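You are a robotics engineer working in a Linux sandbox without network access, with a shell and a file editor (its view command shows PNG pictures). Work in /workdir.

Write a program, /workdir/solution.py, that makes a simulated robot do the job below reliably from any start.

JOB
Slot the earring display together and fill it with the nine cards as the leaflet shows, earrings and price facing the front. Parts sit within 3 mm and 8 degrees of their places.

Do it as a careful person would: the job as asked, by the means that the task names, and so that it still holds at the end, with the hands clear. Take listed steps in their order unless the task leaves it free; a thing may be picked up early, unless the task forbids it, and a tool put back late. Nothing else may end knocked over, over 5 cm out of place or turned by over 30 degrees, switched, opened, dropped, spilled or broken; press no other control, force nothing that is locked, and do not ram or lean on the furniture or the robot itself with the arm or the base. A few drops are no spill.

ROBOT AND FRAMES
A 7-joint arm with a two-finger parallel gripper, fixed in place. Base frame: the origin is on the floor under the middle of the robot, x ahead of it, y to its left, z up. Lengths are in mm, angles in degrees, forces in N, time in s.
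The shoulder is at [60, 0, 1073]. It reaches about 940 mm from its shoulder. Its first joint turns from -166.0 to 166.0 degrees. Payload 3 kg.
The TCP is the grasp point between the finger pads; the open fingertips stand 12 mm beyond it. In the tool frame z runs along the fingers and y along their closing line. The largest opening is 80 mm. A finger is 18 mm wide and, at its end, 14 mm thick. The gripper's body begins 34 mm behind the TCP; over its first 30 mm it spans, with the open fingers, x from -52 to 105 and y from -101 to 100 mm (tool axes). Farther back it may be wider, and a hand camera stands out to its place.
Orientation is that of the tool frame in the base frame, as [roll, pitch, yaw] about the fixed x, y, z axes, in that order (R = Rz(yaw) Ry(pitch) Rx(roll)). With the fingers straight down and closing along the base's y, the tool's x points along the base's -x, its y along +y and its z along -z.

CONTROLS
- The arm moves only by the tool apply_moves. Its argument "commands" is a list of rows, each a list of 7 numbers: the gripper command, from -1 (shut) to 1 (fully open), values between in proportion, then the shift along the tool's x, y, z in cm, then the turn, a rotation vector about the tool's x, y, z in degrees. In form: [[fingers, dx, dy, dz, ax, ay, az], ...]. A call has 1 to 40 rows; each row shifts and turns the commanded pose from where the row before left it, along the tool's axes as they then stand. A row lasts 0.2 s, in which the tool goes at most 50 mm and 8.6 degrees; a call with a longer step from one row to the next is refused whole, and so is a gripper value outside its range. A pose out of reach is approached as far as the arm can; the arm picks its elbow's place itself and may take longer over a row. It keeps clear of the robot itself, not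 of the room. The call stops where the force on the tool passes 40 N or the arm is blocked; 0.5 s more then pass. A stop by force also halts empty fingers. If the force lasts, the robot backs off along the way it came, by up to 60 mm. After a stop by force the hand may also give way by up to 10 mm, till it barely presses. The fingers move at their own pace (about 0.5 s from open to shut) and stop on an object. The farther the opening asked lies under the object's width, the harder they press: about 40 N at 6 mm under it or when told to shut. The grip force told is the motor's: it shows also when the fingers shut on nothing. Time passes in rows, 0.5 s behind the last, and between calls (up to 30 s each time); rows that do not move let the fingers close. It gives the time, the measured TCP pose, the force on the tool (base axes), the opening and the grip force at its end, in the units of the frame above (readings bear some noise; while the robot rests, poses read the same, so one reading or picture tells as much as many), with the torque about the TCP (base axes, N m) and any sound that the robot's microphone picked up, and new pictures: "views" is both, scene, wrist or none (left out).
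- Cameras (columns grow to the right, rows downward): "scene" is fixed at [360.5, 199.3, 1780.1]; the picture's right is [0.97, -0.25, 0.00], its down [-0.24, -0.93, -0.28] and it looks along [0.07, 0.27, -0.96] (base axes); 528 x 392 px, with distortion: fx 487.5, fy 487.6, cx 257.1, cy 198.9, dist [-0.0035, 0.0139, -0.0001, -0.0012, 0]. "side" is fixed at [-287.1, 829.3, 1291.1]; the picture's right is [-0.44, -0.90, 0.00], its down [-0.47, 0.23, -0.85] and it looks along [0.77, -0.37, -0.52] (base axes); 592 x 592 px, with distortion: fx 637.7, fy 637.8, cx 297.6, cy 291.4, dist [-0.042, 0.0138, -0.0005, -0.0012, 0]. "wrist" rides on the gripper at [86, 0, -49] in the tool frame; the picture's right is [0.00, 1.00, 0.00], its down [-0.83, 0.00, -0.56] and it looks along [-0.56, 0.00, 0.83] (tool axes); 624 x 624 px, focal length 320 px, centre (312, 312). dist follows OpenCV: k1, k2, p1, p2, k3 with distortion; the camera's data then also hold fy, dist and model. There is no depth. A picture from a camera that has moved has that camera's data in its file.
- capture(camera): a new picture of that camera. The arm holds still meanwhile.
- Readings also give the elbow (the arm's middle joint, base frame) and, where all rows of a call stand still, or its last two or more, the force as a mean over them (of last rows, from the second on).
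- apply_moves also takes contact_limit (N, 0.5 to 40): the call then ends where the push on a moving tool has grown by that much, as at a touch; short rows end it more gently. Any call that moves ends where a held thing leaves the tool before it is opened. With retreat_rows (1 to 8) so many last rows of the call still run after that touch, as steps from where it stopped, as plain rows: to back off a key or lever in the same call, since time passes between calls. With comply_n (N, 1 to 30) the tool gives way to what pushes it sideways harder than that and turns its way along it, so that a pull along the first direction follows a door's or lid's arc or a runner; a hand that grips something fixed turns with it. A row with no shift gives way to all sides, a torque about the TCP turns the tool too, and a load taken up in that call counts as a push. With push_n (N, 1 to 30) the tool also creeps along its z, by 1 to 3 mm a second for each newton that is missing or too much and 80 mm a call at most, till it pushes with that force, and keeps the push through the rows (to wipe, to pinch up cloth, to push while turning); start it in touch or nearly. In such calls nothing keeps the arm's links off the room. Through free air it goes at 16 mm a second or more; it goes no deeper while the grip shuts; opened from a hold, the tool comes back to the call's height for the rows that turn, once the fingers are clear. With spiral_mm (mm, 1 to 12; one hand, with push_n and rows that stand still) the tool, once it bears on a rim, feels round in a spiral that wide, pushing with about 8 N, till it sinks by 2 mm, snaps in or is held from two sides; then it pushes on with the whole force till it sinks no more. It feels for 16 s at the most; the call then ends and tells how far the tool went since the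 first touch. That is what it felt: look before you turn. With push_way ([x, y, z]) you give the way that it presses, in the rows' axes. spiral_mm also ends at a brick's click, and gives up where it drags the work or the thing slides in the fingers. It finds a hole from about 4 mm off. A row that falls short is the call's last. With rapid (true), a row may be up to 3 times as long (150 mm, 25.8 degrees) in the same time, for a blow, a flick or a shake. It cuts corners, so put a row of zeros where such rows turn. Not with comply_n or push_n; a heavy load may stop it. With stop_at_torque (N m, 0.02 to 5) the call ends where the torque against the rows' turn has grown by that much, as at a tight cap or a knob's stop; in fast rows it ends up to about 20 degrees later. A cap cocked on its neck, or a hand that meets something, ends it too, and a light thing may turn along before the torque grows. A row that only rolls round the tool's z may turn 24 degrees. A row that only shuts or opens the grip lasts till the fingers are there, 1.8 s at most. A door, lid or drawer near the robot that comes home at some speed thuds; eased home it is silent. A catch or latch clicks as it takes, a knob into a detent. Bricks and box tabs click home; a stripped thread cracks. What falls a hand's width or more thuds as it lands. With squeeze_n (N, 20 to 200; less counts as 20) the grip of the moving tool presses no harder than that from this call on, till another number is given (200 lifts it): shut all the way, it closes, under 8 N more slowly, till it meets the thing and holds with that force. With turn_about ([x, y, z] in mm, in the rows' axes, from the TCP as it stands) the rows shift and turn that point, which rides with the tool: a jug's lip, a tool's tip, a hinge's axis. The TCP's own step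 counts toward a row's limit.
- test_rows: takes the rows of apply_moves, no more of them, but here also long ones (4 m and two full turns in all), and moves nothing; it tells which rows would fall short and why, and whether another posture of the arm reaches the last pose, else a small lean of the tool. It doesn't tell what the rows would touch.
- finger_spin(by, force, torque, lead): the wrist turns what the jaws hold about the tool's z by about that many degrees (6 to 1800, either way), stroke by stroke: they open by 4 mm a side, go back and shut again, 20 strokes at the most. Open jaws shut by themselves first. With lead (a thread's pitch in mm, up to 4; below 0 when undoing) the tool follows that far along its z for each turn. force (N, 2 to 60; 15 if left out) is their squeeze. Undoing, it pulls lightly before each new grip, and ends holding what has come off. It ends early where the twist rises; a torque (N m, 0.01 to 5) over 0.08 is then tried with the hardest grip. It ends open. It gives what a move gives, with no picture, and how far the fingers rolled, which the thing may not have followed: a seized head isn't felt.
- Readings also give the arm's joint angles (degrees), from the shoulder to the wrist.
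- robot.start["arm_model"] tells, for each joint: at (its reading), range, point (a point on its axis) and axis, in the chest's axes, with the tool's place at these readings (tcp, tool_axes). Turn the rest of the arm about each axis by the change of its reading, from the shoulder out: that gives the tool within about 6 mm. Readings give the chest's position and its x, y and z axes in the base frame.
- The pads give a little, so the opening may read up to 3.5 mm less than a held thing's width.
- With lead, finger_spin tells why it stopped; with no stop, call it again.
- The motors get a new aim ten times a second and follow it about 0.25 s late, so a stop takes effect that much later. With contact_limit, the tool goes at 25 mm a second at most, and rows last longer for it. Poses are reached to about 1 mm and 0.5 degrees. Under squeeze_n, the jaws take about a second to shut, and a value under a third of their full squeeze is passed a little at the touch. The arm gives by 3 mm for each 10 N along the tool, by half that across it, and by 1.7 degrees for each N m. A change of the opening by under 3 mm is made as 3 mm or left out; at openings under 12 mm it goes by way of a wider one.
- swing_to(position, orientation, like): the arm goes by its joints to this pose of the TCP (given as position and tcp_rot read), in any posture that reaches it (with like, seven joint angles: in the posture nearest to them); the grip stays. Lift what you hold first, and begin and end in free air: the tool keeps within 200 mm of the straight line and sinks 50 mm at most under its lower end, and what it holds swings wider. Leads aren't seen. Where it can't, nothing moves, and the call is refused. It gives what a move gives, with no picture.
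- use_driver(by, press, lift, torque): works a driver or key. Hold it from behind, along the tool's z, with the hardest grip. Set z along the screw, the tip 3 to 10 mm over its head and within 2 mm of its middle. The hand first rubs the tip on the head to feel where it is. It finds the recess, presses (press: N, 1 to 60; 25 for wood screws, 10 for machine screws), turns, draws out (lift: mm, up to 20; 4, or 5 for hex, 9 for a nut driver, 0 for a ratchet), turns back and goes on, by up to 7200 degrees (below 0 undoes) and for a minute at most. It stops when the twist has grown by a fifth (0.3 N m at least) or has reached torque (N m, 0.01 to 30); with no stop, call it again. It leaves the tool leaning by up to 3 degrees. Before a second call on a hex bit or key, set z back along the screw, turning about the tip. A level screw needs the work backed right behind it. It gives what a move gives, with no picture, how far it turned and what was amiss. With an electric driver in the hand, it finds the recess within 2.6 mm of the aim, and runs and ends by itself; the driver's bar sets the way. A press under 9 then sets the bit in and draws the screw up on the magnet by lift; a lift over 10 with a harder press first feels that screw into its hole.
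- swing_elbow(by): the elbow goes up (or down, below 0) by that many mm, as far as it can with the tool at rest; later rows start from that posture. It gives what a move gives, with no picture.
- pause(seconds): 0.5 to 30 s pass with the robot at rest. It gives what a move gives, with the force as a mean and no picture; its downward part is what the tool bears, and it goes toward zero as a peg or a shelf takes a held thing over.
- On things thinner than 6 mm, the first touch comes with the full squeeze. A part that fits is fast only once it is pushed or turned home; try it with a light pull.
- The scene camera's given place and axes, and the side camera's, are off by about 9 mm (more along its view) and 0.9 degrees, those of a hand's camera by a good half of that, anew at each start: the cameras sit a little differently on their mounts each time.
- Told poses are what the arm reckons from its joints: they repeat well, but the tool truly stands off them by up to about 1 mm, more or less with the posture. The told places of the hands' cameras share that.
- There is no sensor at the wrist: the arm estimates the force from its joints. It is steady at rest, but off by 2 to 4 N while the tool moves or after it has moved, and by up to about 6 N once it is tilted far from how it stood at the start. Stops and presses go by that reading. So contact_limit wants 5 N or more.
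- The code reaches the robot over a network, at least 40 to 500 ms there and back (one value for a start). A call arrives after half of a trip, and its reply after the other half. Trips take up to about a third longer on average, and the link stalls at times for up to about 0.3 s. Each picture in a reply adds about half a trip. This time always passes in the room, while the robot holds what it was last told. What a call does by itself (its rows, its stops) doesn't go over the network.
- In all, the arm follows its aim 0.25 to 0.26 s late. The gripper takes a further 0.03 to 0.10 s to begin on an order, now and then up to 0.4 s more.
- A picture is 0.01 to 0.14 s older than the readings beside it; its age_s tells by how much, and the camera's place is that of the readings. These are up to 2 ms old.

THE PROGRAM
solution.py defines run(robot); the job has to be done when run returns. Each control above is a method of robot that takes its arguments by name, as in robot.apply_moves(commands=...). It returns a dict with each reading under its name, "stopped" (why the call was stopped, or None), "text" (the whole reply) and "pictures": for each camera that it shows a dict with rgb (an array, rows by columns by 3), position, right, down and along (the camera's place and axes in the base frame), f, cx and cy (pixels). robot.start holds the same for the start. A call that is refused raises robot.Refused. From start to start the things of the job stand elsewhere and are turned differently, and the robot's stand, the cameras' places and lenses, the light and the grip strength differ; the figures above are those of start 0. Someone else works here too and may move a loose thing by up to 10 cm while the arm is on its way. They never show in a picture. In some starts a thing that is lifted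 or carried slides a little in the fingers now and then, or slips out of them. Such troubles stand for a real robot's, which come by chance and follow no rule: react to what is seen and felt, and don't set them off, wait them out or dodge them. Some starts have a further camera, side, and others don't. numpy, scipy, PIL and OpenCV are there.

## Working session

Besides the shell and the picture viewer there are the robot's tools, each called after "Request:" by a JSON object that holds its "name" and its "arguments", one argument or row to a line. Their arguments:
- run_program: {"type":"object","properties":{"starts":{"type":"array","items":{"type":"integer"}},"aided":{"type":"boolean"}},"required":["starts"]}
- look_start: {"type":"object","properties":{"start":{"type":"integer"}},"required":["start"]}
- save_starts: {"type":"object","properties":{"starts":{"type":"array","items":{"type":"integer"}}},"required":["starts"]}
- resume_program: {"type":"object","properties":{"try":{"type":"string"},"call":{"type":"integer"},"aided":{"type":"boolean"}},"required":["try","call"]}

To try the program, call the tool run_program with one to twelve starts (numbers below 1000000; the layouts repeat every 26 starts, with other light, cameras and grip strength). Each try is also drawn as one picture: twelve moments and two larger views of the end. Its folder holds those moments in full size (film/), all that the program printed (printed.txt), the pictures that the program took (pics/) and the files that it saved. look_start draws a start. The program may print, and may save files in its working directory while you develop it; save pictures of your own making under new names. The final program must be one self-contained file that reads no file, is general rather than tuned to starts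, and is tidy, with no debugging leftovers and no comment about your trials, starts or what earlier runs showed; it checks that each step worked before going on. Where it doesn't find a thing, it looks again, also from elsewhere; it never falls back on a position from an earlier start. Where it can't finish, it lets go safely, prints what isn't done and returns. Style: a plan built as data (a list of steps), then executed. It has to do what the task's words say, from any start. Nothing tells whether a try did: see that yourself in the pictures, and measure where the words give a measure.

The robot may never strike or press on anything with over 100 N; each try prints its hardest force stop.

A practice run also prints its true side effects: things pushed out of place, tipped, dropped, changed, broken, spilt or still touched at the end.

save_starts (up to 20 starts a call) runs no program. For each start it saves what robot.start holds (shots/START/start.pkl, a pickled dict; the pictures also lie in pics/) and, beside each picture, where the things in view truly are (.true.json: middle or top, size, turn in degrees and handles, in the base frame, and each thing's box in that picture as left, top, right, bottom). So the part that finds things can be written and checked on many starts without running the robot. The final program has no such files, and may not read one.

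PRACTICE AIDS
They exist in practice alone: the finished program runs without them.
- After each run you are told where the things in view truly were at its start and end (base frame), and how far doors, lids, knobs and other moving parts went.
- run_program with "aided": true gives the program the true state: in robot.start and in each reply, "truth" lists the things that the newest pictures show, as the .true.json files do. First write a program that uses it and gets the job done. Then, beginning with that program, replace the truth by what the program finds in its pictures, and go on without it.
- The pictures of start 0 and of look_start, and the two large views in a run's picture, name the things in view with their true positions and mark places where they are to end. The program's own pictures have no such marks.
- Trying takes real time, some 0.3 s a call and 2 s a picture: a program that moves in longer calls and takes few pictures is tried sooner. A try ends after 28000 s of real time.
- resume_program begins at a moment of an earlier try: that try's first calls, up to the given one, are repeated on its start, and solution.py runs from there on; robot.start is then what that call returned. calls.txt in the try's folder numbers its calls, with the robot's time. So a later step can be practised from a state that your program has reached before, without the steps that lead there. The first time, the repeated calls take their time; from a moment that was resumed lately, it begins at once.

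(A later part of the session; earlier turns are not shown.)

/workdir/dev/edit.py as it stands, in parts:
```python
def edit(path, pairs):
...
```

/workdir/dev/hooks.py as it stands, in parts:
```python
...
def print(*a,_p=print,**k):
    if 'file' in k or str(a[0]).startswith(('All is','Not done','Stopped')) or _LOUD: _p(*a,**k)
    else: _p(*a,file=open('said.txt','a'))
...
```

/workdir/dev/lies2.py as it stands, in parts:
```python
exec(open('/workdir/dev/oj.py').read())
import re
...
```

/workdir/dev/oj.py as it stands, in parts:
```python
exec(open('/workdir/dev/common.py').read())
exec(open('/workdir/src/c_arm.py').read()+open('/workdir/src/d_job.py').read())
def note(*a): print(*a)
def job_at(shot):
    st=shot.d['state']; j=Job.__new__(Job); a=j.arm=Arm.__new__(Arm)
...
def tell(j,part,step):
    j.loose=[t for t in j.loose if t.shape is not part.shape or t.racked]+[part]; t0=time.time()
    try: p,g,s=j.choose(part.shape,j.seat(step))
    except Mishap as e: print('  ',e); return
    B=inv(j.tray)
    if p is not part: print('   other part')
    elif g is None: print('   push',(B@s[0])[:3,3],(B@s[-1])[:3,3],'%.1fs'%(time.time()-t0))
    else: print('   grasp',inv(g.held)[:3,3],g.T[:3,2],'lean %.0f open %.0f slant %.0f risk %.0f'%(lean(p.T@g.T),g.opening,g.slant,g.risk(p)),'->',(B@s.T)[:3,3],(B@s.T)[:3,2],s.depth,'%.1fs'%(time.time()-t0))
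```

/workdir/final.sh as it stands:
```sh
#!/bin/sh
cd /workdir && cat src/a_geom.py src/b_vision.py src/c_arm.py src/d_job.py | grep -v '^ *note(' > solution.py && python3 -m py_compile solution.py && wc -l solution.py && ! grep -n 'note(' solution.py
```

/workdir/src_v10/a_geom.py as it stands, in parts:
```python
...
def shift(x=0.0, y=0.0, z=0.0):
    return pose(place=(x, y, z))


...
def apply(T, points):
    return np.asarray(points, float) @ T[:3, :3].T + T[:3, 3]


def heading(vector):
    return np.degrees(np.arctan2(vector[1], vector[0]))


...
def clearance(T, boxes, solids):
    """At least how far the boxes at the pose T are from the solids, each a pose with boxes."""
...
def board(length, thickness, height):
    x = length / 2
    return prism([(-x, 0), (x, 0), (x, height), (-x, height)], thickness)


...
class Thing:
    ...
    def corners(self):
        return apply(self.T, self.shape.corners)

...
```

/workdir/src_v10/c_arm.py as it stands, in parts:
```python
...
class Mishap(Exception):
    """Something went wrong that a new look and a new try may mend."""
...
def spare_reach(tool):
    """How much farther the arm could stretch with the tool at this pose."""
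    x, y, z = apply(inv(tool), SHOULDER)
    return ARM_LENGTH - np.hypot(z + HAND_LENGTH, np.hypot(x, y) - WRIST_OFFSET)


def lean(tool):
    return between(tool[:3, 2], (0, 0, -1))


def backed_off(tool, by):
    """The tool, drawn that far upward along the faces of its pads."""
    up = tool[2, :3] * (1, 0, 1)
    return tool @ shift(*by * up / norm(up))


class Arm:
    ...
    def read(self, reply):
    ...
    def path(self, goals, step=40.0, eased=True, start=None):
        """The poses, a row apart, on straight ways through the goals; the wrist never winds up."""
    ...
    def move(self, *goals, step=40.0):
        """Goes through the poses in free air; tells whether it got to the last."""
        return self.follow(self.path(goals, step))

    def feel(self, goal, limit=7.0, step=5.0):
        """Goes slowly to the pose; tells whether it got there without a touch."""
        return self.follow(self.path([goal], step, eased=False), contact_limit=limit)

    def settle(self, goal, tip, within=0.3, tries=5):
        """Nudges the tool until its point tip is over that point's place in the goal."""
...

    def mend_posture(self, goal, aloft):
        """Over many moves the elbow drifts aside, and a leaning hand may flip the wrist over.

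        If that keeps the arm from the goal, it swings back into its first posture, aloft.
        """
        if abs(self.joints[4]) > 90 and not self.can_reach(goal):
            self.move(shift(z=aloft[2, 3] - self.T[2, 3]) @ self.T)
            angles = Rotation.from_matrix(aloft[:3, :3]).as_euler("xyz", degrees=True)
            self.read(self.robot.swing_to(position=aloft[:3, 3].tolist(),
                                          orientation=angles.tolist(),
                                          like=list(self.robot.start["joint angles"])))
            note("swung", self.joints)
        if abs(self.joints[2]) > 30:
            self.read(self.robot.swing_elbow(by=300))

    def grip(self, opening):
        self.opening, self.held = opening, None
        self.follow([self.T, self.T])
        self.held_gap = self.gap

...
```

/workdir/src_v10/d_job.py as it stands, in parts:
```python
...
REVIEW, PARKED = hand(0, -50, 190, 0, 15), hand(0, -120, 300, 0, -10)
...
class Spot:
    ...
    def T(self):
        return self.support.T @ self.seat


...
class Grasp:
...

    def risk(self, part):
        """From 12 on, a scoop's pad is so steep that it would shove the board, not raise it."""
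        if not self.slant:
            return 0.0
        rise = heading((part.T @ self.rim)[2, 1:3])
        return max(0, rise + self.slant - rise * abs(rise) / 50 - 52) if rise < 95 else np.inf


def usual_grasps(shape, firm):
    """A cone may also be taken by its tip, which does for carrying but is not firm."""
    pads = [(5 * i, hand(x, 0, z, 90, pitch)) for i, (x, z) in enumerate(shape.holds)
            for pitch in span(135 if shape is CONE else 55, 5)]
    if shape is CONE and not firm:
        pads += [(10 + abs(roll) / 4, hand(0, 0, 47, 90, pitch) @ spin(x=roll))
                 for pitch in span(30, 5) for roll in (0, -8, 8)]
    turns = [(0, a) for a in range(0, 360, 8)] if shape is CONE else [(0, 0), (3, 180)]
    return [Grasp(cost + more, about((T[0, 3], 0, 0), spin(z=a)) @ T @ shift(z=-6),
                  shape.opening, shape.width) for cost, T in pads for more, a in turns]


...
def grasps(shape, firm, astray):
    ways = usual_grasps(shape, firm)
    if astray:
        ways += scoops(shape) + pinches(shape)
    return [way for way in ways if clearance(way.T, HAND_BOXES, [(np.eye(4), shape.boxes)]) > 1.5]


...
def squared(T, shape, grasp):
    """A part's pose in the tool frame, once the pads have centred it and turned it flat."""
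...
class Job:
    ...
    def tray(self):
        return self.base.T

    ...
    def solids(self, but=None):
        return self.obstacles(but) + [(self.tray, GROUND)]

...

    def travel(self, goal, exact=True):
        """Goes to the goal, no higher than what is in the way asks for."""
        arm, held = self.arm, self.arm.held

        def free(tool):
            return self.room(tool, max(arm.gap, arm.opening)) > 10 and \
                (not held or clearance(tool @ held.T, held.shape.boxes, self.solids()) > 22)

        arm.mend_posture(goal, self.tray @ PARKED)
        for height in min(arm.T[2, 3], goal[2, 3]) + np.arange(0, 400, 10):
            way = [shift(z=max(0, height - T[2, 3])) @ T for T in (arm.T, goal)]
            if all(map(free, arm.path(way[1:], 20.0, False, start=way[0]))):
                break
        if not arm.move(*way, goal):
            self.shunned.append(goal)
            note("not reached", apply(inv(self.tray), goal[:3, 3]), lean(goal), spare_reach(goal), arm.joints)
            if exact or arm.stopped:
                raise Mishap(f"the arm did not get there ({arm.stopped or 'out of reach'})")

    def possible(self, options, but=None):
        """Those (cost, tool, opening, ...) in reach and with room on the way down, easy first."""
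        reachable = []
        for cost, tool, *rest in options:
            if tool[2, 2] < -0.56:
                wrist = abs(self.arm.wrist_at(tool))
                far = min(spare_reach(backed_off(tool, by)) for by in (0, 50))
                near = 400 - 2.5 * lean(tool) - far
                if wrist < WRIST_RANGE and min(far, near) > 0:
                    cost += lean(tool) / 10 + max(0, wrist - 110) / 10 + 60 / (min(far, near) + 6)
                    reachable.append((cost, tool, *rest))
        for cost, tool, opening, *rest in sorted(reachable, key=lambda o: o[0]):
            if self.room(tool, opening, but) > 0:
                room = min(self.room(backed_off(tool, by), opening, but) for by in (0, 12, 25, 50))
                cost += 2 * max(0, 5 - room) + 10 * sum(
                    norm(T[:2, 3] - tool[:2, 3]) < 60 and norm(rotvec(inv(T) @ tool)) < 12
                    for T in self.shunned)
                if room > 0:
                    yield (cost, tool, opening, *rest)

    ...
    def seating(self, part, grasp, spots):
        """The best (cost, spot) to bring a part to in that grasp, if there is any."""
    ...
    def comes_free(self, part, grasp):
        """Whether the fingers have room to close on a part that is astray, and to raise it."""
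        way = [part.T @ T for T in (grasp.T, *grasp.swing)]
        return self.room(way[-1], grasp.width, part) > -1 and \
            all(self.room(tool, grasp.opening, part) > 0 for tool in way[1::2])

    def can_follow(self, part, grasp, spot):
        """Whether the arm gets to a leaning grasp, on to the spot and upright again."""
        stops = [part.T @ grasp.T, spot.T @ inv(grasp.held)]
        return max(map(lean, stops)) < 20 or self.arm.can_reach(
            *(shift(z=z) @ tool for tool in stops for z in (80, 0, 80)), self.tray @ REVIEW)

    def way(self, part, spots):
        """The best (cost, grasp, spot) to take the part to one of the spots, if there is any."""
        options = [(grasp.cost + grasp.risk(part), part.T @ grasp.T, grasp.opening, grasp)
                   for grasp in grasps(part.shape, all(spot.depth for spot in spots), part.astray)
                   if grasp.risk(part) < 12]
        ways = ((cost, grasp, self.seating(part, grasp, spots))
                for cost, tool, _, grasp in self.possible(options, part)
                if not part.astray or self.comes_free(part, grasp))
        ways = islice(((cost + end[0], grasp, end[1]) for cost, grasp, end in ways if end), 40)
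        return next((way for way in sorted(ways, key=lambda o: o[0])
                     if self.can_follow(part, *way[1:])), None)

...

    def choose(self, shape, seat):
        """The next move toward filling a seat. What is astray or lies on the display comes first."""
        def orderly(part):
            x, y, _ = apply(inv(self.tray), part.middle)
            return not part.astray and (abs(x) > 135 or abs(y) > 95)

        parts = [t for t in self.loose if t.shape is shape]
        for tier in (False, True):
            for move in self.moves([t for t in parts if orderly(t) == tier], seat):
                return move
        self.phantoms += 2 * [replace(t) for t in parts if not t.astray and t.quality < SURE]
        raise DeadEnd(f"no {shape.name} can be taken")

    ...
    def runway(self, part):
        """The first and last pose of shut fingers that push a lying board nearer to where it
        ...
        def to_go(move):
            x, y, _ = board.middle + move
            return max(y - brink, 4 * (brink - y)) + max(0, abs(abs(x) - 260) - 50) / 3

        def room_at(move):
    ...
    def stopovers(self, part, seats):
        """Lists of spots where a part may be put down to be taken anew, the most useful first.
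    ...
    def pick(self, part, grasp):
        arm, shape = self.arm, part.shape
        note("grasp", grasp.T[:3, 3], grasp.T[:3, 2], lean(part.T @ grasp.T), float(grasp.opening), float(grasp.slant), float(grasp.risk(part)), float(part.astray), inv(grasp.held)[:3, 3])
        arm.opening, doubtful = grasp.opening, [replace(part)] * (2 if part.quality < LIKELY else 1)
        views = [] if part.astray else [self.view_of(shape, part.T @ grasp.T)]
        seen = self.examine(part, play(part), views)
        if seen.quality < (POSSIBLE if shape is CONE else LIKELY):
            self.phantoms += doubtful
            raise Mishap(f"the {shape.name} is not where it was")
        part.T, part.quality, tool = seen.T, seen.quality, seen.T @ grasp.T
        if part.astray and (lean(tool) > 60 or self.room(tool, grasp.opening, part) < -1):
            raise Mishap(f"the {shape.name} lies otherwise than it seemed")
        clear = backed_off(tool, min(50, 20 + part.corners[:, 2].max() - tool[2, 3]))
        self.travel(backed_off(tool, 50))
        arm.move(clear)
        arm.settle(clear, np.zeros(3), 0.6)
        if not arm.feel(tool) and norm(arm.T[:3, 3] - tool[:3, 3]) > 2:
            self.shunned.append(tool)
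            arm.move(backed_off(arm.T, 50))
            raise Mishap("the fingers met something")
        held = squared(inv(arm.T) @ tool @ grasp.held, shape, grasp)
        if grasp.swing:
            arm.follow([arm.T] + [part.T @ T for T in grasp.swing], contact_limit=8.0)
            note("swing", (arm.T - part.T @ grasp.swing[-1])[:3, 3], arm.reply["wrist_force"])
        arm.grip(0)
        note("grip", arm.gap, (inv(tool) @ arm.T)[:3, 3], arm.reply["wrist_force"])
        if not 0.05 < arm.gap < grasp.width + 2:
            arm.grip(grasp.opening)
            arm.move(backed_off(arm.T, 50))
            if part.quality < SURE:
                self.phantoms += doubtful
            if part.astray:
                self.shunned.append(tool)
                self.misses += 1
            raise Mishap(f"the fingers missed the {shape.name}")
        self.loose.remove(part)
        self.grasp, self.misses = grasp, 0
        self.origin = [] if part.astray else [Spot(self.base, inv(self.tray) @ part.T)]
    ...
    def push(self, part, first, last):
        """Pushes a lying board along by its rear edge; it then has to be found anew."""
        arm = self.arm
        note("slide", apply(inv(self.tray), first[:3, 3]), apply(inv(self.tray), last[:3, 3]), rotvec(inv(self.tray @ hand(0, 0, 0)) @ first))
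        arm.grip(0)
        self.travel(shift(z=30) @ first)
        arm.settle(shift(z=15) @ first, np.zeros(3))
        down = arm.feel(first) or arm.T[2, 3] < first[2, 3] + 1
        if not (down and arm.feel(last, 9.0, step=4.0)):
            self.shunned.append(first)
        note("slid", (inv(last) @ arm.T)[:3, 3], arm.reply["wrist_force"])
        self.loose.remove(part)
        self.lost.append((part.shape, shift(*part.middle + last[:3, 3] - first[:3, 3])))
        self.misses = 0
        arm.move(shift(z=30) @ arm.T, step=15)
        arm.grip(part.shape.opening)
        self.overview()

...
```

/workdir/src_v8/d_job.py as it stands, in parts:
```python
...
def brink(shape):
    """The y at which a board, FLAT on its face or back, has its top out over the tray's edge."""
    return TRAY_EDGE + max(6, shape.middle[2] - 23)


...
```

```bash
cd /workdir && cat src/b_vision.py
```

```text
# ---------------------------------------------------------------- seeing

def told_camera(picture):
    u, _, vt = np.linalg.svd(np.array([picture[k] for k in ("right", "down", "along")]).T)
    return pose(u @ vt, picture["position"])


def first_hit(eye, rays, solids, margin=0.0):
    """After how many of its lengths each ray meets one of the solids, grown by margin."""
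    first = np.full(len(rays), np.inf)
    for T, boxes in solids:
        start, ray = apply(inv(T), eye), rays @ T[:3, :3]
        ray = np.where(np.abs(ray) < 1e-9, 1e-9, ray)[:, None]
        a, b = (boxes[:, 0] - margin - start) / ray, (boxes[:, 1] + margin - start) / ray
        near, far = np.minimum(a, b).max(2), np.maximum(a, b).min(2)
        first = np.minimum(first, np.where((near < far) & (far > 0), near, np.inf).min(1))
    return first


def facing(sight, n1, n2):
    """Which edge points show, by their faces, and which of them lie on the outline."""
    sight = sight / norm(sight, axis=-1, keepdims=True)
    a, b = (sight * n1).sum(-1), (sight * n2).sum(-1)
    outline, bend = (a > 0) != (b > 0), (n1 * n2).sum(-1)
    return outline | (np.minimum(a, b) > 0.08) & ((bend < 0.4) | (bend > 0.9999)), outline


def edge_maps(soft):
    """For eight directions: how clear an edge runs that way near each pixel (0 to 1).

    Steps of colour count by how far they stand out of the picture's grain and shading. The
    matrix that scales them so is given too.
    """
    image = np.log(cv2.GaussianBlur(soft, (0, 0), 0.65) + 25)
    gx, gy = (cv2.Sobel(image, cv2.CV_32F, *d) / 4 for d in ((1, 0), (0, 1)))
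    grain = np.concatenate([g[::3, ::3].reshape(-1, 3) for g in (gx, gy)])
    for _ in range(6):
        scale = np.linalg.cholesky(inv(grain.T @ grain / len(grain) + 4e-6 * np.eye(3)))
        grain = grain[norm(grain @ scale, axis=1) < 3.5]
    gx, gy = gx @ scale, gy @ scale
    xx, yy, xy = (gx * gx).sum(2), (gy * gy).sum(2), (gx * gy).sum(2)
    strength, way = np.sqrt(np.hypot(xx - yy, 2 * xy)), np.arctan2(2 * xy, xx - yy) / 2
    here, across = np.indices(way.shape)[::-1], np.array([np.cos(way), np.sin(way)])
    ridge = np.all([strength >= cv2.remap(strength, *np.float32(here + k * across),
                                          cv2.INTER_LINEAR) for k in (-1, 1)], 0)
    clear = ridge * np.clip((strength - 2.2) / 4, 0, 1)
    maps = [np.float32(clear * np.clip(-np.cos(2 * way - k * np.pi / 4) * 2.5 - 1.3, 0, 1))
            for k in range(8)]
    return np.array([cv2.GaussianBlur(cv2.dilate(m, np.ones((3, 3))), (0, 0), 0.8)
                     for m in maps]), scale


class Shot:
    """A picture of the hand camera; mount corrects the camera's told place."""

    def __init__(self, picture, tool, gap, mount):
        self.rgb, self.f = picture["rgb"], picture["f"]
        self.centre = np.array([picture["cx"], picture["cy"]]) - 0.5
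        self.size = np.array(self.rgb.shape[1::-1])
        self.told, self.tool, self.mount = told_camera(picture), tool, mount
        self.fingers = (tool, finger_boxes(gap))
        self.soft = cv2.GaussianBlur(self.rgb.astype(np.float32), (0, 0), 0.7)
        self.edges, self.scale = edge_maps(self.soft)
        self.cache = {}

    @property
    def camera(self):
        return self.told @ self.mount

    def project(self, points, camera=None):
        camera = self.camera if camera is None else camera
        q = (points - camera[:3, 3]) @ camera[:3, :3]
        return q[..., :2] / np.maximum(q[..., 2:], 1.0) * self.f + self.centre

    def inside(self, pixels, border=4):
        return ((pixels > border) & (pixels < self.size - 1 - border)).all(-1)

    def lookup(self, image, pixels, *layer):
        x, y = np.moveaxis(np.clip(np.rint(pixels), 0, self.size - 1).astype(int), -1, 0)
        return image[(*layer, y, x)]

    def mask(self, colour):
        if colour not in self.cache:
            self.cache[colour] = colour_mask(self.rgb, colour)
        return self.cache[colour]

    def open_to_view(self, thing, points, others):
        eye = self.camera[:3, 3]
        rack = [thing.rack] if thing.racked else []
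        seen = self.inside(self.project(points))
        seen &= first_hit(eye, points - eye, [self.fingers] + others + rack, 1.2) > 1
        return seen & (thing.shape.convex or first_hit(eye, points - eye, [thing.solid], -0.75) > 1)

    def pixels(self, poses, local):
        """Where the points show, for each of many poses."""
        view = np.float32(inv(self.camera) @ poses)
        q = view[:, :3] @ np.float32(np.c_[local, np.ones(len(local))].T)
        return (q[:, :2] / np.maximum(q[:, 2:], 1.0)).transpose(0, 2, 1) * self.f + self.centre

    def colour_share(self, colour, spots, poses):
        """For poses that lie close together: how many of the spots in view have the colour."""
        sight = (inv(typical(poses)) @ self.camera)[0, :3, 3] - spots[:, 0]
        shown = (sight * spots[:, 1]).sum(1) > 0.1 * norm(sight, axis=1)
        pixels = self.pixels(poses, spots[shown, 0])
        inside = self.inside(pixels)
        return (self.lookup(self.mask(colour), pixels) & inside).sum(1) / \
            np.maximum(inside.sum(1), 2.5)

    def edge_share(self, samples, poses, close=True):
        """For each pose, how much of the edges in view the picture shows.

        Of poses that lie close together, one tells for all which edges those are.
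        """
        usual = typical(poses) if close else poses
        shown, outline = facing((inv(usual) @ self.camera)[:, None, :3, 3] - samples[0], *samples[2:])
        local, along = samples[:2, shown.any(0)]
        weight = (shown * (0.4 + 0.6 * outline))[:, shown.any(0)]
        way = self.pixels(usual, local + 0.5 * along) - self.pixels(usual, local)
        layer = np.rint(np.arctan2(way[..., 1], way[..., 0]) / (np.pi / 8)).astype(int) % 8
        pixels = self.pixels(poses, local)
        return (self.lookup(self.edges, pixels, layer) * self.inside(pixels) * weight).sum(1) / \
            np.maximum(weight.sum(1), 1)

    def depth_map(self, solids):
        pixels = grid(*(np.arange(1, n, 3) for n in self.size))
        rays = np.c_[(pixels - self.centre) / self.f, np.ones(len(pixels))] @ self.camera[:3, :3].T
        depth = first_hit(self.camera[:3, 3], rays, solids, 0.5).reshape((self.size + 1) // 3).T
        return cv2.resize(np.float32(depth), tuple(self.size), interpolation=cv2.INTER_NEAREST)

    def votes(self, colour, points, alike, unlike):
        """0 to 1: how much speaks for a thing of this colour at each point.

        The colour counts for less in front of known solids that are alike, and where it may
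        just be shade on the mat.
        """
        alike, unlike = self.depth_map(alike), self.depth_map([self.fingers] + unlike)
        shown = np.float32(self.mask(colour) * (1 - 0.7 * self.mask("mat")))
        votes = 0.15 + np.where(alike < unlike, 0.65, 0.85) * cv2.GaussianBlur(shown, (0, 0), 1)
        pixels, depth = self.project(points), apply(inv(self.camera), points)[:, 2]
        seen = self.inside(pixels) & (depth < self.lookup(np.minimum(alike, unlike), pixels) + 3)
        return np.where(seen, self.lookup(votes, pixels), 0.62)

    def match(self, thing, others, reach):
        """Looks across the thing's edges for the picture's own, up to reach pixels away.

        Gives the edge points in the thing's frame, the pixels found, the directions across,
        which were found, and which lie on the outline.
        """
        shape = thing.shape
        local, along, n1, n2 = shape.samples(np.clip(shape.radius / 25, 1.5, 3.0))
        R = thing.T[:3, :3].T
        points = apply(thing.T, local)
        shown, outline = facing(self.camera[:3, 3] - points, n1 @ R, n2 @ R)
        shown[shown] = self.open_to_view(thing, points[shown], others)
        local, points, along = local[shown], points[shown], along[shown] @ R
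        if not len(local):
            return local, np.zeros((0, 2)), np.zeros((0, 2)), shown[shown], shown[shown]
        pixels = self.project(points)
        way = self.project(points + 0.1 * along) - pixels
        way /= norm(way, axis=1, keepdims=True) + 1e-9
        across = way[:, ::-1] * (-1, 1)
        t = span(reach + 1, 0.5)
        line = pixels[:, None] + t[:, None] * across[:, None]
        profile = sum(cv2.remap(self.soft, (line + k * way[:, None]).astype(np.float32), None,
                                cv2.INTER_LINEAR, borderMode=cv2.BORDER_REPLICATE)
                      for k in (-1, 0, 1)) / 3
        profile = profile / (profile.mean(1, keepdims=True) + 25) @ self.scale
        slope, t = norm(profile[:, 2:] - profile[:, :-2], axis=2), t[2:-2]
        a, b, c = slope[:, :-2], slope[:, 1:-1], slope[:, 2:]
        peaks = np.where((b >= a) & (b >= c), np.log1p(b) * np.exp(-(t / reach) ** 2 * 0.7), 0)
        i, k = np.arange(len(b)), peaks.argmax(1)
        a, b, c = a[i, k], b[i, k], c[i, k]
        found = (peaks[i, k] > 0) & (b > 1.5)
        offset = t[k] + 0.25 * (a - c) / np.minimum(a - 2 * b + c, -1e-6)
        return local, pixels + np.where(found, offset, 0)[:, None] * across, across, found, \
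            outline[shown]


def solve(residuals, start, sigmas, softness):
    """Robust least squares for parameters that lie within about sigmas of zero."""
    x, sigmas = np.array(start, float), np.asarray(sigmas, float)
    for _ in range(4):
        r = residuals(x)
        J = np.array([(residuals(x + 0.01 * e) - r) / 0.01 for e in np.eye(len(x))]).T
        w = 1 / (1 + (r / softness) ** 2) / (4 * softness ** 2)
        x -= np.linalg.solve(J.T @ (J * w[:, None]) + np.diag(sigmas ** -2),
                             J.T @ (w * r) + x / sigmas ** 2)
    return x


def fit(thing, shots, others, sigmas, pivot, reaches=(5, 4, 2.5, 2), firsts=None, mount_sigmas=()):
    """The thing, moved so that its edges meet those in the shots, and rated.

    It shifts along and turns about the pivot's axes, each by about sigmas. firsts holds, for
    each shot, where to look for the edges at first. With mount_sigmas the correction of the
    camera's mount is fitted too and left in the shots.
    """
    rest, mount = inv(pivot) @ thing.T, shots[0].mount
    x = np.zeros(6 + len(mount_sigmas))
    result = replace(thing)
    for reach in reaches:
        matches = [shot.match(guess, others, reach)
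                   for shot, guess in zip(shots, firsts or [result] * len(shots))]

        def residuals(x):
            T = pivot @ twist(x) @ rest
            fix = mount @ twist(x[6:]) if len(x) > 6 else mount
            return np.concatenate([
                ((shot.project(apply(T, local), shot.told @ fix) - pixels) * across).sum(1)[found]
                for shot, (local, pixels, across, found, _) in zip(shots, matches)])

        for softness in (30, 5, 1) if firsts else (max(0.45, reach / 4),):
            x = solve(residuals, x, [*sigmas, *mount_sigmas], softness)
        result.T, firsts = pivot @ twist(x) @ rest, None
        for shot in shots if len(x) > 6 else ():
            shot.mount = mount @ twist(x[6:])
    result.quality, result.surprise = rate(result, shots, others), norm(x[:6] / sigmas)
    return result


def locate(thing, shots, others, sigmas, pivot=None, tries=1500):
    """The thing where the shots show it best, within about sigmas of where it was thought to be."""
    shape, pivot = thing.shape, thing.T if pivot is None else pivot
    samples = shape.samples(max(3.0, shape.radius / 12))
    views = [(shot, samples[:, shot.open_to_view(thing, apply(thing.T, samples[0]), others)])
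             for shot in shots]
    random, kept = np.random.default_rng(0), np.zeros((1, 6))
    for size in (1.3, 0.5, 0.2):
        moves = kept[random.integers(len(kept), size=tries)] + random.normal(0, size, (tries, 6))
        moves = np.concatenate([kept, moves])
        poses = pivot @ twists(moves * sigmas) @ inv(pivot) @ thing.T
        score = np.mean([shot.edge_share(shown, poses)
                         * (0.5 + 0.5 * shot.colour_share(shape.colour, shape.spots, poses))
                         for shot, shown in views], 0) - 0.01 * norm(moves, axis=1)
        best = np.argsort(-score)
        kept = moves[best[:40]]
    guesses = [thing.T, *islice(distinct(poses[best], shape, 1.0), 8)]
    return max((fit(thing, shots, others, sigmas, pivot, (3, 2.5, 2, 2),
                    firsts=[replace(thing, T=T)] * len(shots)) for T in guesses),
               key=lambda t: t.quality - 0.015 * t.surprise)


def rate(thing, shots, others):
    """0 to 1: how much of its outline and of its colour the shots show where it should be."""
    hits, colours = [], []
    for shot in shots:
        local, pixels, across, found, outline = shot.match(thing, others, 2.5)
        near = np.abs(((shot.project(apply(thing.T, local)) - pixels) * across).sum(1)) < 1.2
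        layer = np.rint(np.arctan2(across[:, 0], -across[:, 1]) / (np.pi / 8)).astype(int) % 8
        strong = np.clip(shot.lookup(shot.edges, pixels, layer) * 3, 0, 1)
        hits += list((found * near * strong)[outline])
        points = apply(thing.T, thing.shape.spots[:, 0])
        sight = shot.camera[:3, 3] - points
        shown = (sight * (thing.shape.spots[:, 1] @ thing.T[:3, :3].T)).sum(1) > \
            0.15 * norm(sight, axis=1)
        shown &= shot.open_to_view(thing, points, others)
        colours += list(shot.lookup(shot.mask(thing.shape.colour), shot.project(points))[shown])
    if len(hits) < 12:
        return 0.0
    return float(np.mean(hits) * min(1, (sum(colours) + 0.5) / (0.8 * len(colours) + 0.5)))


def marked(thing, shots, others):
    """Above 0 if the shots show the thing's marks, below 0 if they show a blank in their place."""
    points, normal = thing.shape.marks
    points, evidence = apply(thing.T, points), 0.0
    for shot in shots:
        shown = shot.open_to_view(thing, points, others)
        if between(shot.camera[:3, 3] - points.mean(0), thing.T[:3, :3] @ normal) < 72 \
                and shown.mean() > 0.5:
            green = np.log(shot.lookup(shot.soft, shot.project(points[shown]))[:, 1] + 10)
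            evidence += min(np.ptp(np.percentile(green, (10, 90))) - 0.15, 0.15)
    return evidence


def right_way_round(thing, shots, others, expected):
    """The flip of the thing that its marks bear out, or else the one nearest to the expected."""
    def merit(flipped):
        return marked(flipped, shots, others) + 0.015 * np.trace(expected[:3, :3].T @ flipped.T[:3, :3])

    flips = [replace(thing, T=thing.T @ flip) for flip in thing.shape.flips]
    return max(flips, key=merit) if thing.shape.marks else thing


def hunt(shape, shots, alike, unlike, region, cell=2.0):
    """Likely poses, best first, of a part that may lie any way about the region's origin.

    The shots vote on where in space its colour is. Many guesses then climb toward filling that
    room, and at last toward the pictures' edges too.
    """
    random = np.random.default_rng(0)
    axes = span(140, cell), span(140, cell), np.arange(-14, 180, cell)
    cells, corner = apply(region, grid(*axes)), region @ shift(*(a[0] for a in axes))
    sharp = np.prod([shot.votes(shape.colour, cells, alike, unlike) for shot in shots], 0)
    sharp = np.pad(sharp.reshape([len(a) for a in axes])[1:-1, 1:-1, 1:-1], 1)
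    soft = gaussian_filter(sharp, 1.5)
    samples = random.permutation(shape.samples(3.0), axis=1)[:, :80]
    edge, _, n1, n2 = samples
    inner, outer = edge - 1.5 * n1 - min(1.5, shape.width / 2) * n2, edge + 3.5 * n1 + 1.5 * n2

    def filled(votes, poses, local):
        q = np.float32(inv(corner) @ poses)[:, :3] @ np.float32(np.c_[local, np.ones(len(local))].T)
        i = np.clip(np.rint(q / cell).astype(int), 0, np.array(votes.shape)[:, None] - 1)
        return votes[i[:, 0], i[:, 1], i[:, 2]].mean(1)

    seeds = random.choice(cells[np.argsort(-soft.ravel())[:3000]], 60000)
    turns = Rotation.from_quat(random.normal(size=(len(seeds), 4)))
    poses = twists(np.c_[seeds - turns.apply(random.choice(inner, len(seeds))),
                         turns.as_rotvec(degrees=True)])
    poses = poses[np.argsort(-filled(soft, poses, inner))[:600]]
    levers = norm(np.cross(np.eye(3)[:, None], shape.corners - shape.middle), axis=2).max(1)
    for size in np.geomspace(8, 0.5, 50):
        moves = random.standard_t(2, (len(poses), 16, 6)) * (random.random((len(poses), 16, 6)) < 0.5)
        moves = (moves * size * np.r_[1, 1, 1, np.degrees(1 / levers)]).reshape(-1, 6)
        moves = about(shape.middle, twists(moves)).reshape(-1, 16, 4, 4)
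        moves[:, :len(shape.flips)] = shape.flips
        tries, votes = (poses[:, None] @ moves).reshape(-1, 4, 4), soft if size > 2.3 else sharp
        score = filled(votes, tries, inner) - 0.7 * filled(votes, tries, outer)
        if votes is sharp:
            score += 0.5 * np.mean([shot.edge_share(samples, tries, False) for shot in shots], 0)
        best = score.reshape(-1, 16).argmax(1) + 16 * np.arange(len(poses))
        poses = tries[best[np.argsort(-score[best])[:int(0.95 * len(poses))]]]
    return poses


def rank(shape, shots, turns, places, racked=False):
    """The likely ones of all poses that a turn and a place make, best first."""
    samples = shape.samples(max(6.0, shape.radius / 8))
    if racked:
        samples = samples[:, samples[0, :, 2] > shape.holder[1, 2] + 1]
    _, tiles = np.unique(places[:, :2] // 50, axis=0, return_inverse=True)
    best = []
    for tile in (places[tiles.ravel() == i] for i in np.unique(tiles)):
        views = [s for s in shots if s.inside(s.project(tile.mean(0)), -30)]
        for turn in turns if 2 * len(views) > len(shots) else ():
            poses = np.repeat(turn[None], len(tile), 0)
            poses[:, :3, 3] += tile
            colour = np.array([s.colour_share(shape.colour, shape.spots, poses) for s in views])
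            likely = colour.mean(0) > 0.55
            if likely.any():
                poses = poses[likely]
                score = np.mean([s.edge_share(samples, poses) * (0.5 + 0.5 * share[likely])
                                 for s, share in zip(views, colour)], 0)
                best += [(score[i], poses[i].copy()) for i in np.argsort(-score)[:10]]
    return [T for _, T in sorted(best, key=lambda b: -b[0])[:5000]]


def distinct(ranked, shape, apart):
    """Those poses of a ranking that lie farther than apart from all better ones."""
    marks = np.full((1, 2, 3), np.inf)
    for T in ranked:
        mark = apply(T, [shape.middle, shape.middle + (0, 0, 20)])
        if norm(mark - marks, axis=2).max(1).min() > apart:
            marks = np.concatenate([marks, mark[None]])
            yield T


MAT_X, MAT_Y, RIM = 392, (-130, 112), 8
TRAY_EDGE, TABLE_DROP, TABLE_EDGE = MAT_Y[0] - RIM, 9, -155


def off_mat(x, y):
    """How far points of the tray's frame lie outside its mat."""
    return np.maximum(np.abs(x) - MAT_X, np.maximum(MAT_Y[0] - y, y - MAT_Y[1]))


def tray_in(picture):
    """Roughly the tray's frame and how well it fits, from a fixed camera's picture.

    The tray shows as a blue mat with the pale base in its middle and its front to the robot.
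    """
    step, camera = 6.0, told_camera(picture)
    masks = [colour_mask(picture["rgb"], c).astype(np.float32) for c in ("mat", "wood")]
    xs = span(1100, step)
    offsets = grid(span(450, step), span(450, step))
    side = len(span(450, step))

    def seen_from_above(z):
        q = apply(inv(camera), grid(xs, xs, [z]))
        flat = q[:, :2] / np.maximum(q[:, 2:], 1)
        r2 = np.minimum((flat ** 2).sum(1, keepdims=True), 1)
        k = picture.get("dist", (0, 0))
        pixels = flat * (1 + k[0] * r2 + k[1] * r2 ** 2) * picture["f"] \
            + (picture["cx"], picture["cy"])
        pixels = pixels.reshape(len(xs), len(xs), 2).astype(np.float32)
        return [cv2.remap(m, pixels, None, cv2.INTER_LINEAR) for m in masks]

    def best_at(z, yaws):
        mat, wood = seen_from_above(z)
        results = []
        for yaw in yaws:
            u, v = (offsets @ spin(z=yaw)[:2, :2]).T.reshape(2, side, side)
            out = off_mat(u, v) + 5
            base = (np.abs(u) < 125) & (np.abs(v) < 85)
            on_mat = 1.0 * (out < 0) - 2.5 * base - 2.0 * ((out > 0) & (out < 40))
            on_wood = 1.0 * base - 1.0 * ((np.abs(u) < 150) & (out < 0) & ~base)
            score = fftconvolve(mat, on_mat[::-1, ::-1], "same") \
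                + fftconvolve(wood, on_wood[::-1, ::-1], "same")
            i, j = np.unravel_index(score.argmax(), score.shape)
            T = shift(xs[i], xs[j], z) @ spin(z=yaw)
            if T[:2, 1] @ T[:2, 3] > 0:
                results.append((score[i, j] / (out < 0).sum(), yaw, T))
        return max(results, key=lambda r: r[0], default=(0, 0, np.eye(4)))

    _, yaw, _ = max((best_at(z, range(0, 360, 6)) for z in (650, 800)), key=lambda r: r[0])
    score, _, T = max((best_at(z, yaw + span(4.5, 1.5)) for z in range(550, 951, 20)),
                      key=lambda r: r[0])
    return T, score


def base_in(shot, near, reach, height, turn):
    """The base as one shot shows it, within that reach, height and turn of the pose near."""
    turns = [spin(z=heading(near[:3, 0]) + a) for a in span(turn, 1.5)]
    places = apply(near, grid(span(reach, 3), span(reach, 3), span(height, height / 8)))
    fits = [fit(Thing(BASE, T), [shot], [], (10, 10, 10, 1.5, 1.5, 3), T, (8, 6, 4, 2))
            for T in islice(distinct(rank(BASE, [shot], turns, places), BASE, 4), 3)]
    return max(fits, key=lambda t: t.quality, default=Thing(BASE, near))
```

```bash
cd /workdir && cat > /tmp/e1.py <<'EOF'
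exec(open('/workdir/dev/edit.py').read())
edit('/workdir/src/d_job.py',[
(('    def risk(self, part):','\n\ndef usual_grasps'),
'''    def risk(self, part, on_mat):
        """Grows where a scoop's pad is so steep that it may shove the board and not raise it."""
        if not self.slant:
            return 0.0
        rise = heading((part.T @ self.rim)[2, 1:3])
        steep = rise + self.slant - rise * abs(rise) / 50 - (53 if on_mat else 47)
        return max(0, steep, self.opening / 2 - 35) if rise < 95 else np.inf
'''),
(('    def travel(self, goal, exact=True):','    def possible('),
'''    def travel(self, goal, exact=True):
        """Goes to the goal, no higher than need be, and by feel where there is little room."""
        arm, held = self.arm, self.arm.held

        def roomy(tool, margin=6):
            return self.room(tool, max(arm.gap, arm.opening)) > margin

        def free(tool):
            return roomy(tool, 10) and \\
                (not held or clearance(tool @ held.T, held.shape.boxes, self.solids()) > 22)

        def lowest_roomy(high, low):
            return [high, *takewhile(roomy, arm.path([low], 6.0, False, start=high))][-1]

        def crept(a, b):
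            return np.allclose(a, b) or arm.feel(b, 12.0)

        arm.mend_posture(goal, self.tray @ PARKED)
        for height in min(arm.T[2, 3], goal[2, 3]) + np.arange(0, 400, 10):
            way = [shift(z=max(0, height - T[2, 3])) @ T for T in (arm.T, goal)]
            if all(map(free, arm.path(way[1:], 20.0, False, start=way[0]))):
                break
        first, last = lowest_roomy(way[0], arm.T), lowest_roomy(way[1], goal)
        note("tight", norm(first - arm.T), norm(last - goal), only=norm(first - arm.T) + norm(last - goal) > 0.1)
        if not (crept(arm.T, first) and arm.move(*way, last) and crept(last, goal)):
            self.shunned += [goal] * (3 if arm.stopped else 1)
            note("not reached", apply(inv(self.tray), goal[:3, 3]), lean(goal), spare_reach(goal), arm.joints)
            if exact or arm.stopped:
                raise Mishap(f"the arm did not get there ({arm.stopped or 'out of reach'})")

'''),
('''                room = min(self.room(backed_off(tool, by), opening, but) for by in (0, 12, 25, 50))
''','''                way = [backed_off(tool, by) for by in (0, 12, 25, 50)]
                way += [shift(z=z) @ way[-1] for z in (20, 45) if lean(tool) > 15]
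                room = min(self.room(T, opening, but) for T in way)
'''),
(('    def way(self, part, spots):','    def choose('),
'''    def way(self, part, spots, daring=3):
        """The best (cost, grasp, spot) to take the part to one of the spots, if there is any."""
        on_mat = part.lowest < self.tray[2, 3] + 5
        options = [(grasp.cost + risk, part.T @ grasp.T, grasp.opening, grasp)
                   for grasp in grasps(part.shape, all(spot.depth for spot in spots), part.astray)
                   for risk in [grasp.risk(part, on_mat)] if risk < daring]
        ways = ((cost, grasp, self.seating(part, grasp, spots))
                for cost, tool, _, grasp in self.possible(options, part)
                if not part.astray or self.comes_free(part, grasp))
        ways = islice(((cost + end[0], grasp, end[1]) for cost, grasp, end in ways if end), 40)
        return next((way for way in sorted(ways, key=lambda o: o[0])
                     if self.can_follow(part, *way[1:])), None)

    def takings(self, parts, seat, daring):
        """Ways (part, grasp, spot) to take one of the parts to the seat, then to a stopover."""
        ways = [(way[0] + apply(inv(self.tray), part.middle)[1] / 10, part, *way[1:])
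                for part in parts for way in [self.way(part, [seat], daring)] if way]
        yield from (way[1:] for way in sorted(ways, key=lambda o: o[0]))
        yield from ((part, *way[1:]) for part in parts for spots in self.stopovers(part, [seat])
                    for way in [self.way(part, spots, daring)] if way)

    def moves(self, parts, seat):
        """What can be done with the parts, the best first; (part, None, runway) is a push."""
        boards = [part for part in parts if part.shape.foot and part.astray]
        shoves = ((part, None, way) for part in boards for way in [self.runway(part)] if way)
        return chain(shoves if self.misses > 1 else (), self.takings(parts, seat, 3), shoves,
                     self.takings(boards, seat, 13))

'''),
('''            x, y, _ = board.middle + move
            return max(y - brink, 4 * (brink - y)) + max(0, abs(abs(x) - 260) - 50) / 3
''','''            """Only a straight push, made well to the side, may go right up to the brink."""
            x, y, _ = board.middle + move
            astray = max(0, abs(abs(x) - 260) - 50)
            margin = 15 * bool(astray or abs(move[0]) > -0.4 * move[1])
            return max(y - brink, margin + 4 * (brink + margin - y)) + astray / 3
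'''),
('float(grasp.risk(part)), float(part.astray)','float(grasp.risk(part, part.lowest < self.tray[2, 3] + 5)), float(part.astray)'),
(('        clear = backed_off(tool, min(50','        held = squared(inv(arm.T)'),
'''        self.travel(backed_off(tool, 50))
        if not arm.approach(tool, min(50, 20 + part.corners[:, 2].max() - tool[2, 3])):
            self.shunned += [tool] * 3
            arm.move(backed_off(arm.T, 50), step=15)
            raise Mishap("the fingers met something")
'''),
('''            arm.grip(grasp.opening)
            arm.move(backed_off(arm.T, 50))
''','''            arm.grip(grasp.opening)
            arm.move(backed_off(arm.T, 50), step=15)
'''),
('''        arm.settle(shift(z=15) @ first, np.zeros(3))
        down = arm.feel(first) or arm.T[2, 3] < first[2, 3] + 1
        if not (down and arm.feel(last, 9.0, step=4.0)):
''','''        if not (arm.approach(first, 15, 1.0) and arm.feel(last, 9.0, step=4.0)):
'''),
])
edit('/workdir/src/c_arm.py',[
('''    def mend_posture(''','''    def approach(self, goal, clear, within=2.0):
        """Comes down to the pose by feel, lining up while still that far over it."""
        over = backed_off(goal, clear)
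        if not self.feel(over, 9.0):
            return False
        self.settle(over, np.zeros(3), 0.5)
        return self.feel(goal) or norm(self.T[:3, 3] - goal[:3, 3]) < within

    def mend_posture('''),
])
edit('/workdir/dev/hooks.py',[('def note(*a):\n','def note(*a,only=True):\n    if not only: return\n')])
edit('/workdir/dev/oj.py',[('def note(*a): print(*a)','def note(*a,**k): print(*a)'),('g.risk(p)','g.risk(p,p.lowest<j.tray[2,3]+5)')])
EOF
python3 /tmp/e1.py && ./final.sh && cat dev/lies2.py && cat lg.sh rc.sh && ls runs | tail -30
```

```text
1908 solution.py
exec(open('/workdir/dev/oj.py').read())
import re
np.set_printoptions(precision=0,suppress=True)
def landings(runs):
  for run in runs:
    d=False
    for l in open(f'{run}/log.txt'):
        if '] == ' in l: stepname=l.strip().split('== ')[1]
        if 'DROP' in l or 'slipped' in l: d=True
        if '] lies' in l and d:
            v=np.array([float(x) for x in re.findall(r'-?\d+\.\d+',l)])
            if v[9]<0.8: continue
            d=False; n=int(re.match(r'\[s(\d+)',l).group(1)); step=STEP[stepname]; shape=step.shape
            if 'card' not in stepname and 'plaque' not in stepname: continue
            j=job_at(load(run.split('/')[-1],n))
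            y=v[3:6]/norm(v[3:6]); z=v[6:9]-y*(y@v[6:9]); z/=norm(z)
            p=Thing(shape,j.tray@pose(np.c_[np.cross(y,z),y,z],v[:3])@shift(*-shape.middle),astray=True)
            j.emptied+=[t for t in j.loose if t.shape is shape and t.racked]; j.loose=[t for t in j.loose if t.shape is not shape]
            yield f"{run.split('/')[-1]} {n} {shape.name[:5]} {v[:3]} n{v[3:6]*10} t{v[6:9]*10}",j,p,step
if __name__=='__main__':
  for name,j,p,step in landings(sorted(r for a in sys.argv[1:] for r in glob.glob('/workdir/runs/'+a))):
    print(re.sub(r'\. +| +',' ',name).replace('.]',']'),end=''); tell(j,p,step)
#!/usr/bin/env python3
"""lg.sh RUN [all|step]: the steps of a run in which something stood out."""
import sys,re,glob
full=len(sys.argv)>2
for path in sorted(glob.glob(f'/workdir/runs/{sys.argv[1]}')):
    steps=[[]]; print('##',path[14:])
    for l in open(f'{path}/log.txt'):
        tag,_,t=l.strip().partition('] ')
        if t.startswith('=='): steps.append([])
        steps[-1].append((tag[1:],t))
    for st in steps:
        T=[t for _,t in st]; why=[]
        n=lambda k:sum(t.startswith(k) for t in T)
        if n('MISHAP') or n('in (')>3 or n('home')>2 or n('look')>3 or n('stopover') or n('search'): why.append('!')
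        num=lambda t:[float(x) for x in re.findall(r'-?\d+\.\d+',t)]
        for t in T:
            v=num(t)
            if t.startswith('in hand') and (abs(v[2])>2 or max(v[6:8])<0.5): why.append('hand z%.1f q%.2f/%.2f'%(v[2],v[6],v[7]))
            if t.startswith('track') and max(map(abs,v[:2]))>1.5 and v[6]>.7: why.append('track %.1f %.1f'%tuple(v[:2]))
            if t.startswith('support') and (max(map(abs,v[:2]))>1.8 or v[6]<0.8): why.append(t)
            if t.startswith('check') and (v[0]>2.2 or v[2]<0.8): why.append(t)
            if t.startswith('review') and (v[3]>2 or v[5]<0.7): why.append(t[:26]+' %.1f q%.2f'%(v[3],v[5]))
        if full and (sys.argv[2]=='all' or sys.argv[2] in T[0]):
            print(' '.join(f'[{a}] {t[:150]}' if t.startswith(('==','MISHAP','in hand','look')) else t[:150] for a,t in st if not t.startswith(('found','review'))))
        elif why and not full:
            print(T[0][3:].replace(' card of the','').replace(' row','')[:20],f'[{st[0][0]}]',' ; '.join([w for w in why if w!='!'][:5]),'| in',n('in ('),'home',n('home'),'look',n('look'),*[t[7:] for t in T if t.startswith('MISHAP')][:4],*['stopover']*n('stopover'),*['search']*(n('search')>0))
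    if not full: print('ins',''.join(str(min(9,sum(t.startswith('in (') for _,t in st))) for st in steps[1:]),'homes',''.join(str(min(9,sum(t.startswith('home') for _,t in st))) for st in steps[1:]),open(f'{path}/printed.txt').read().strip().split('\n')[-1][:60])
#!/usr/bin/env python3
"""rc.sh RUN [step]: compact story of the steps with a mishap."""
import sys,re,glob
for path in sorted(glob.glob(f'/workdir/runs/{sys.argv[1]}')):
    steps=[[]]; print('##',path[14:])
    for l in open(f'{path}/log.txt'):
        tag,_,t=l.strip().partition('] ')
        if t.startswith('=='): steps.append([])
        steps[-1].append((tag[1:].split()[0],t.strip(),tag[1:].split()[1]))
    for st in steps[1:]:
        if not any(t.startswith('MISHAP') for _,t,_ in st) or len(sys.argv)>2 and sys.argv[2] not in st[0][1]: continue
        out=[]; on=False; nin=0
        for s,t,c in st:
            v=[float(x) for x in re.findall(r'-?\d+\.\d+',t)]; r=lambda a:'('+' '.join('%.0f'%x for x in a)+')'; r1=lambda a:'('+' '.join('%.1f'%x for x in a).replace('0.','.').replace('-.0','0').replace('.0','')+')'
            if t.startswith('=='): out.append(t[3:].replace(' card of the','').replace(' row','')+':')
            if t.startswith('MISHAP'):
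                on=True; out.append('!'+re.sub(r'the |\w+ card ?|out of the fingers|fingers ','',t[7:])[:24])
            if t.startswith('reply') and 'left the tool' not in t: out.append(f'[{c} {t[7:].split("tool")[-1][:26]}]')
            if not on: continue
            if t.startswith('search') and not out[-1].endswith('?'): out.append('?')
            if t.startswith('lies') and v[9]>.6: out.append(f'\n [{s}]{r(v[:3])}n{r([10*x for x in v[3:6]])}t{r([10*x for x in v[6:9]])}'.replace('-0','0')+(f'q{v[9]}' if v[9]<.85 else ''))
            if t.startswith('grasp'): out.append(f'G{r(v[11:14:2])}l{v[6]:.0f}o{v[7]:.0f}s{v[8]:.0f}r{v[9]:.0f}' if v[10] else 'RACKED')
            if t.startswith('swung'): out.append('SWUNG')
            if t.startswith('grip'): out.append(f'[{c}]gap{v[0]}')
            if t.startswith('slide'): out.append(f'[{c}]push{r(v[:3])}>{r(v[3:5])}')
            if t.startswith('slid ') and max(map(abs,v[:3]))>2: out.append(f'short{r(v[:3])}')
            if t.startswith('stopover'): out.append(f'stop{r(v[:3])}')
            if t.startswith('in ('): out.append('in%.0f'%v[-1])
            if t.startswith('home'): out.append('h%.0f'%v[-1])
            if t.startswith('check') and v[2]>0.4: out.append('OK' if v[0]<3 and v[1]<8 and v[2]>.7 else 'CHECK%.1f/%.0f/%.2f'%tuple(v))
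            if t.startswith('GAVE'): out.append('GAVE UP')
        print(' '.join(out))
042_start0
043_start0
044_start0
045_start11
046_start11
047_start11
048_start11
049_start11
050_start4
050_start5
050_start6
050_start7
051_start12
051_start14
051_start8
051_start9
052_start1
052_start14
052_start2
052_start6
052_start7
052_start8
053_start52
053_start53
054_start52
055_start7
056_start1
056_start2
056_start6
056_start8
```

```bash
cd /workdir && sed -i 's/arm.approach(first, 15, 1.0)/arm.approach(first, 15, 1.3)/' src/d_job.py && ./final.sh && timeout 550 python3 dev/lies2.py '056_*' 2>&1 | cut -c1-230
```

```text
1908 solution.py
056_start1 81 pink [ 6 -91 22] n[ 0 -6 8] t[ 0 -8 -6]   grasp [ 5. -0. -6.] [-0. -1.  1.] lean 7 open 76 slant 46 risk 3 -> [ 165. -101.   68.] [-0. -0. -1.] 0.0 7.7s
056_start1 161 teal [129 -58 24] n[9 1 4] t[ 1 -10 0]   grasp [-28.   0.  69.] [ 1.  0. -0.] lean 24 open 13 slant 0 risk 0 -> [-221.  -59.   25.] [ 0. -1.  0.] 0.0 12.2s
056_start1 207 black [231 -54 12] n[ 0 -0 10] t[ -0 -10 -0]   push [275. -27.  22.] [210. -67.  22.] 13.3s
056_start1 406 teal [ 15 -10 94] n[0 5 8] t[ 0 -8 5]   grasp [-3.  0. 75.] [-0. -1. -1.] lean 22 open 17 slant 36 risk 1 -> [-70.  13.  65.] [ 0. -0.  1.] 10 0.7s
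056_start1 461 black [139 -15 14] n[5 2 8] t[ 4 -9 -0]   grasp [-19.   0.  76.] [-0. -1. -0.] lean 44 open 31 slant 62 risk 8 -> [ 0. 13. 65.] [ 0. -0.  1.] 10 4.7s
056_start2 81 pink [200 -43 12] n[-0 -0 10] t[ -0 -10 -0]   push [161. -32.  18.] [203. -44.  18.] 7.4s
056_start2 218 pink [239 -34 11] n[ 0 -1 10] t[ 0 -10 -1]   push [283. -31.  17.] [252. -37.  17.] 7.5s
056_start2 300 black [89 -9 93] n[-0 5 9] t[-0 -9 5]   grasp [ 3.  0. 75.] [-0. -1. -1.] lean 25 open 17 slant 36 risk 1 -> [ 1. 14. 65.] [ 0. -0.  1.] 10 0.8s
056_start6 88 pink [ 66 -90 22] n[ 2 -5 8] t[ 3 -8 -6]   grasp [ 5. -0. -6.] [-0. -1.  1.] lean 1 open 23 slant 55 risk 13 -> [ 165. -101.   68.] [-0. -0. -1.] 0.0 13.5s
056_start6 129 teal [ 21 -109 10] n[-1 -3 10] t[ -0 -10 -3]   push [ -23. -108.   14.] [  -4. -108.   14.] 2.8s
056_start6 187 pink [169 39 16] n[ 0 -0 10] t[ -0 -10 -0]   push [207.  63.  27.] [170.  40.  27.] 9.3s
056_start6 288 teal [156 32 12] n[ 4 0 -9] t[ 0 -10 0]   grasp [-32.  -0.   4.] [ 1.  1. -0.] lean 30 open 47 slant 36 risk 0 -> [-221.  -59.   25.] [ 0. -1.  0.] 0.0 1.6s
056_start6 486 black [260 -10 15] n[-0 -0 10] t[ -1 -10 -0]   push [259.  38.  24.] [261. -41.  24.] 7.6s
056_start8 81 pink [-35 -88 24] n[-0 -6 8] t[ 0 -8 -6]   grasp [-5. -0. -6.] [-0. -1.  1.] lean 7 open 76 slant 46 risk 3 -> [-165. -101.   68.] [-0. -0. -1.] 0.0 2.6s
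056_start8 127 teal [201 -56 10] n[-2 -0 10] t[ 9 -3 2]   grasp [-10.  -0.  78.] [-0. -1. -1.] lean 33 open 45 slant 46 risk 1 -> [  1. -26.  35.] [-0. -0.  1.] 10 1.4s
056_start8 153 black [325 -45 12] n[-0 0 10] t[ 0 -10 0]   push [368. -18.  25.] [300. -60.  25.] 7.8s
056_start8 254 pink [156 -7 12] n[ 4 0 -9] t[ 0 -10 -0]   grasp [-30.   0.  62.] [ 1.  1. -0.] lean 30 open 48 slant 36 risk 0 -> [-221.  -59.   25.] [ 0. -1.  0.] 0.0 3.1s
056_start8 378 black [195 -78 6] n[-0 -1 10] t[ 0 -10 -1]   push [151. -51.  14.] [205. -84.  14.] 6.4s
```

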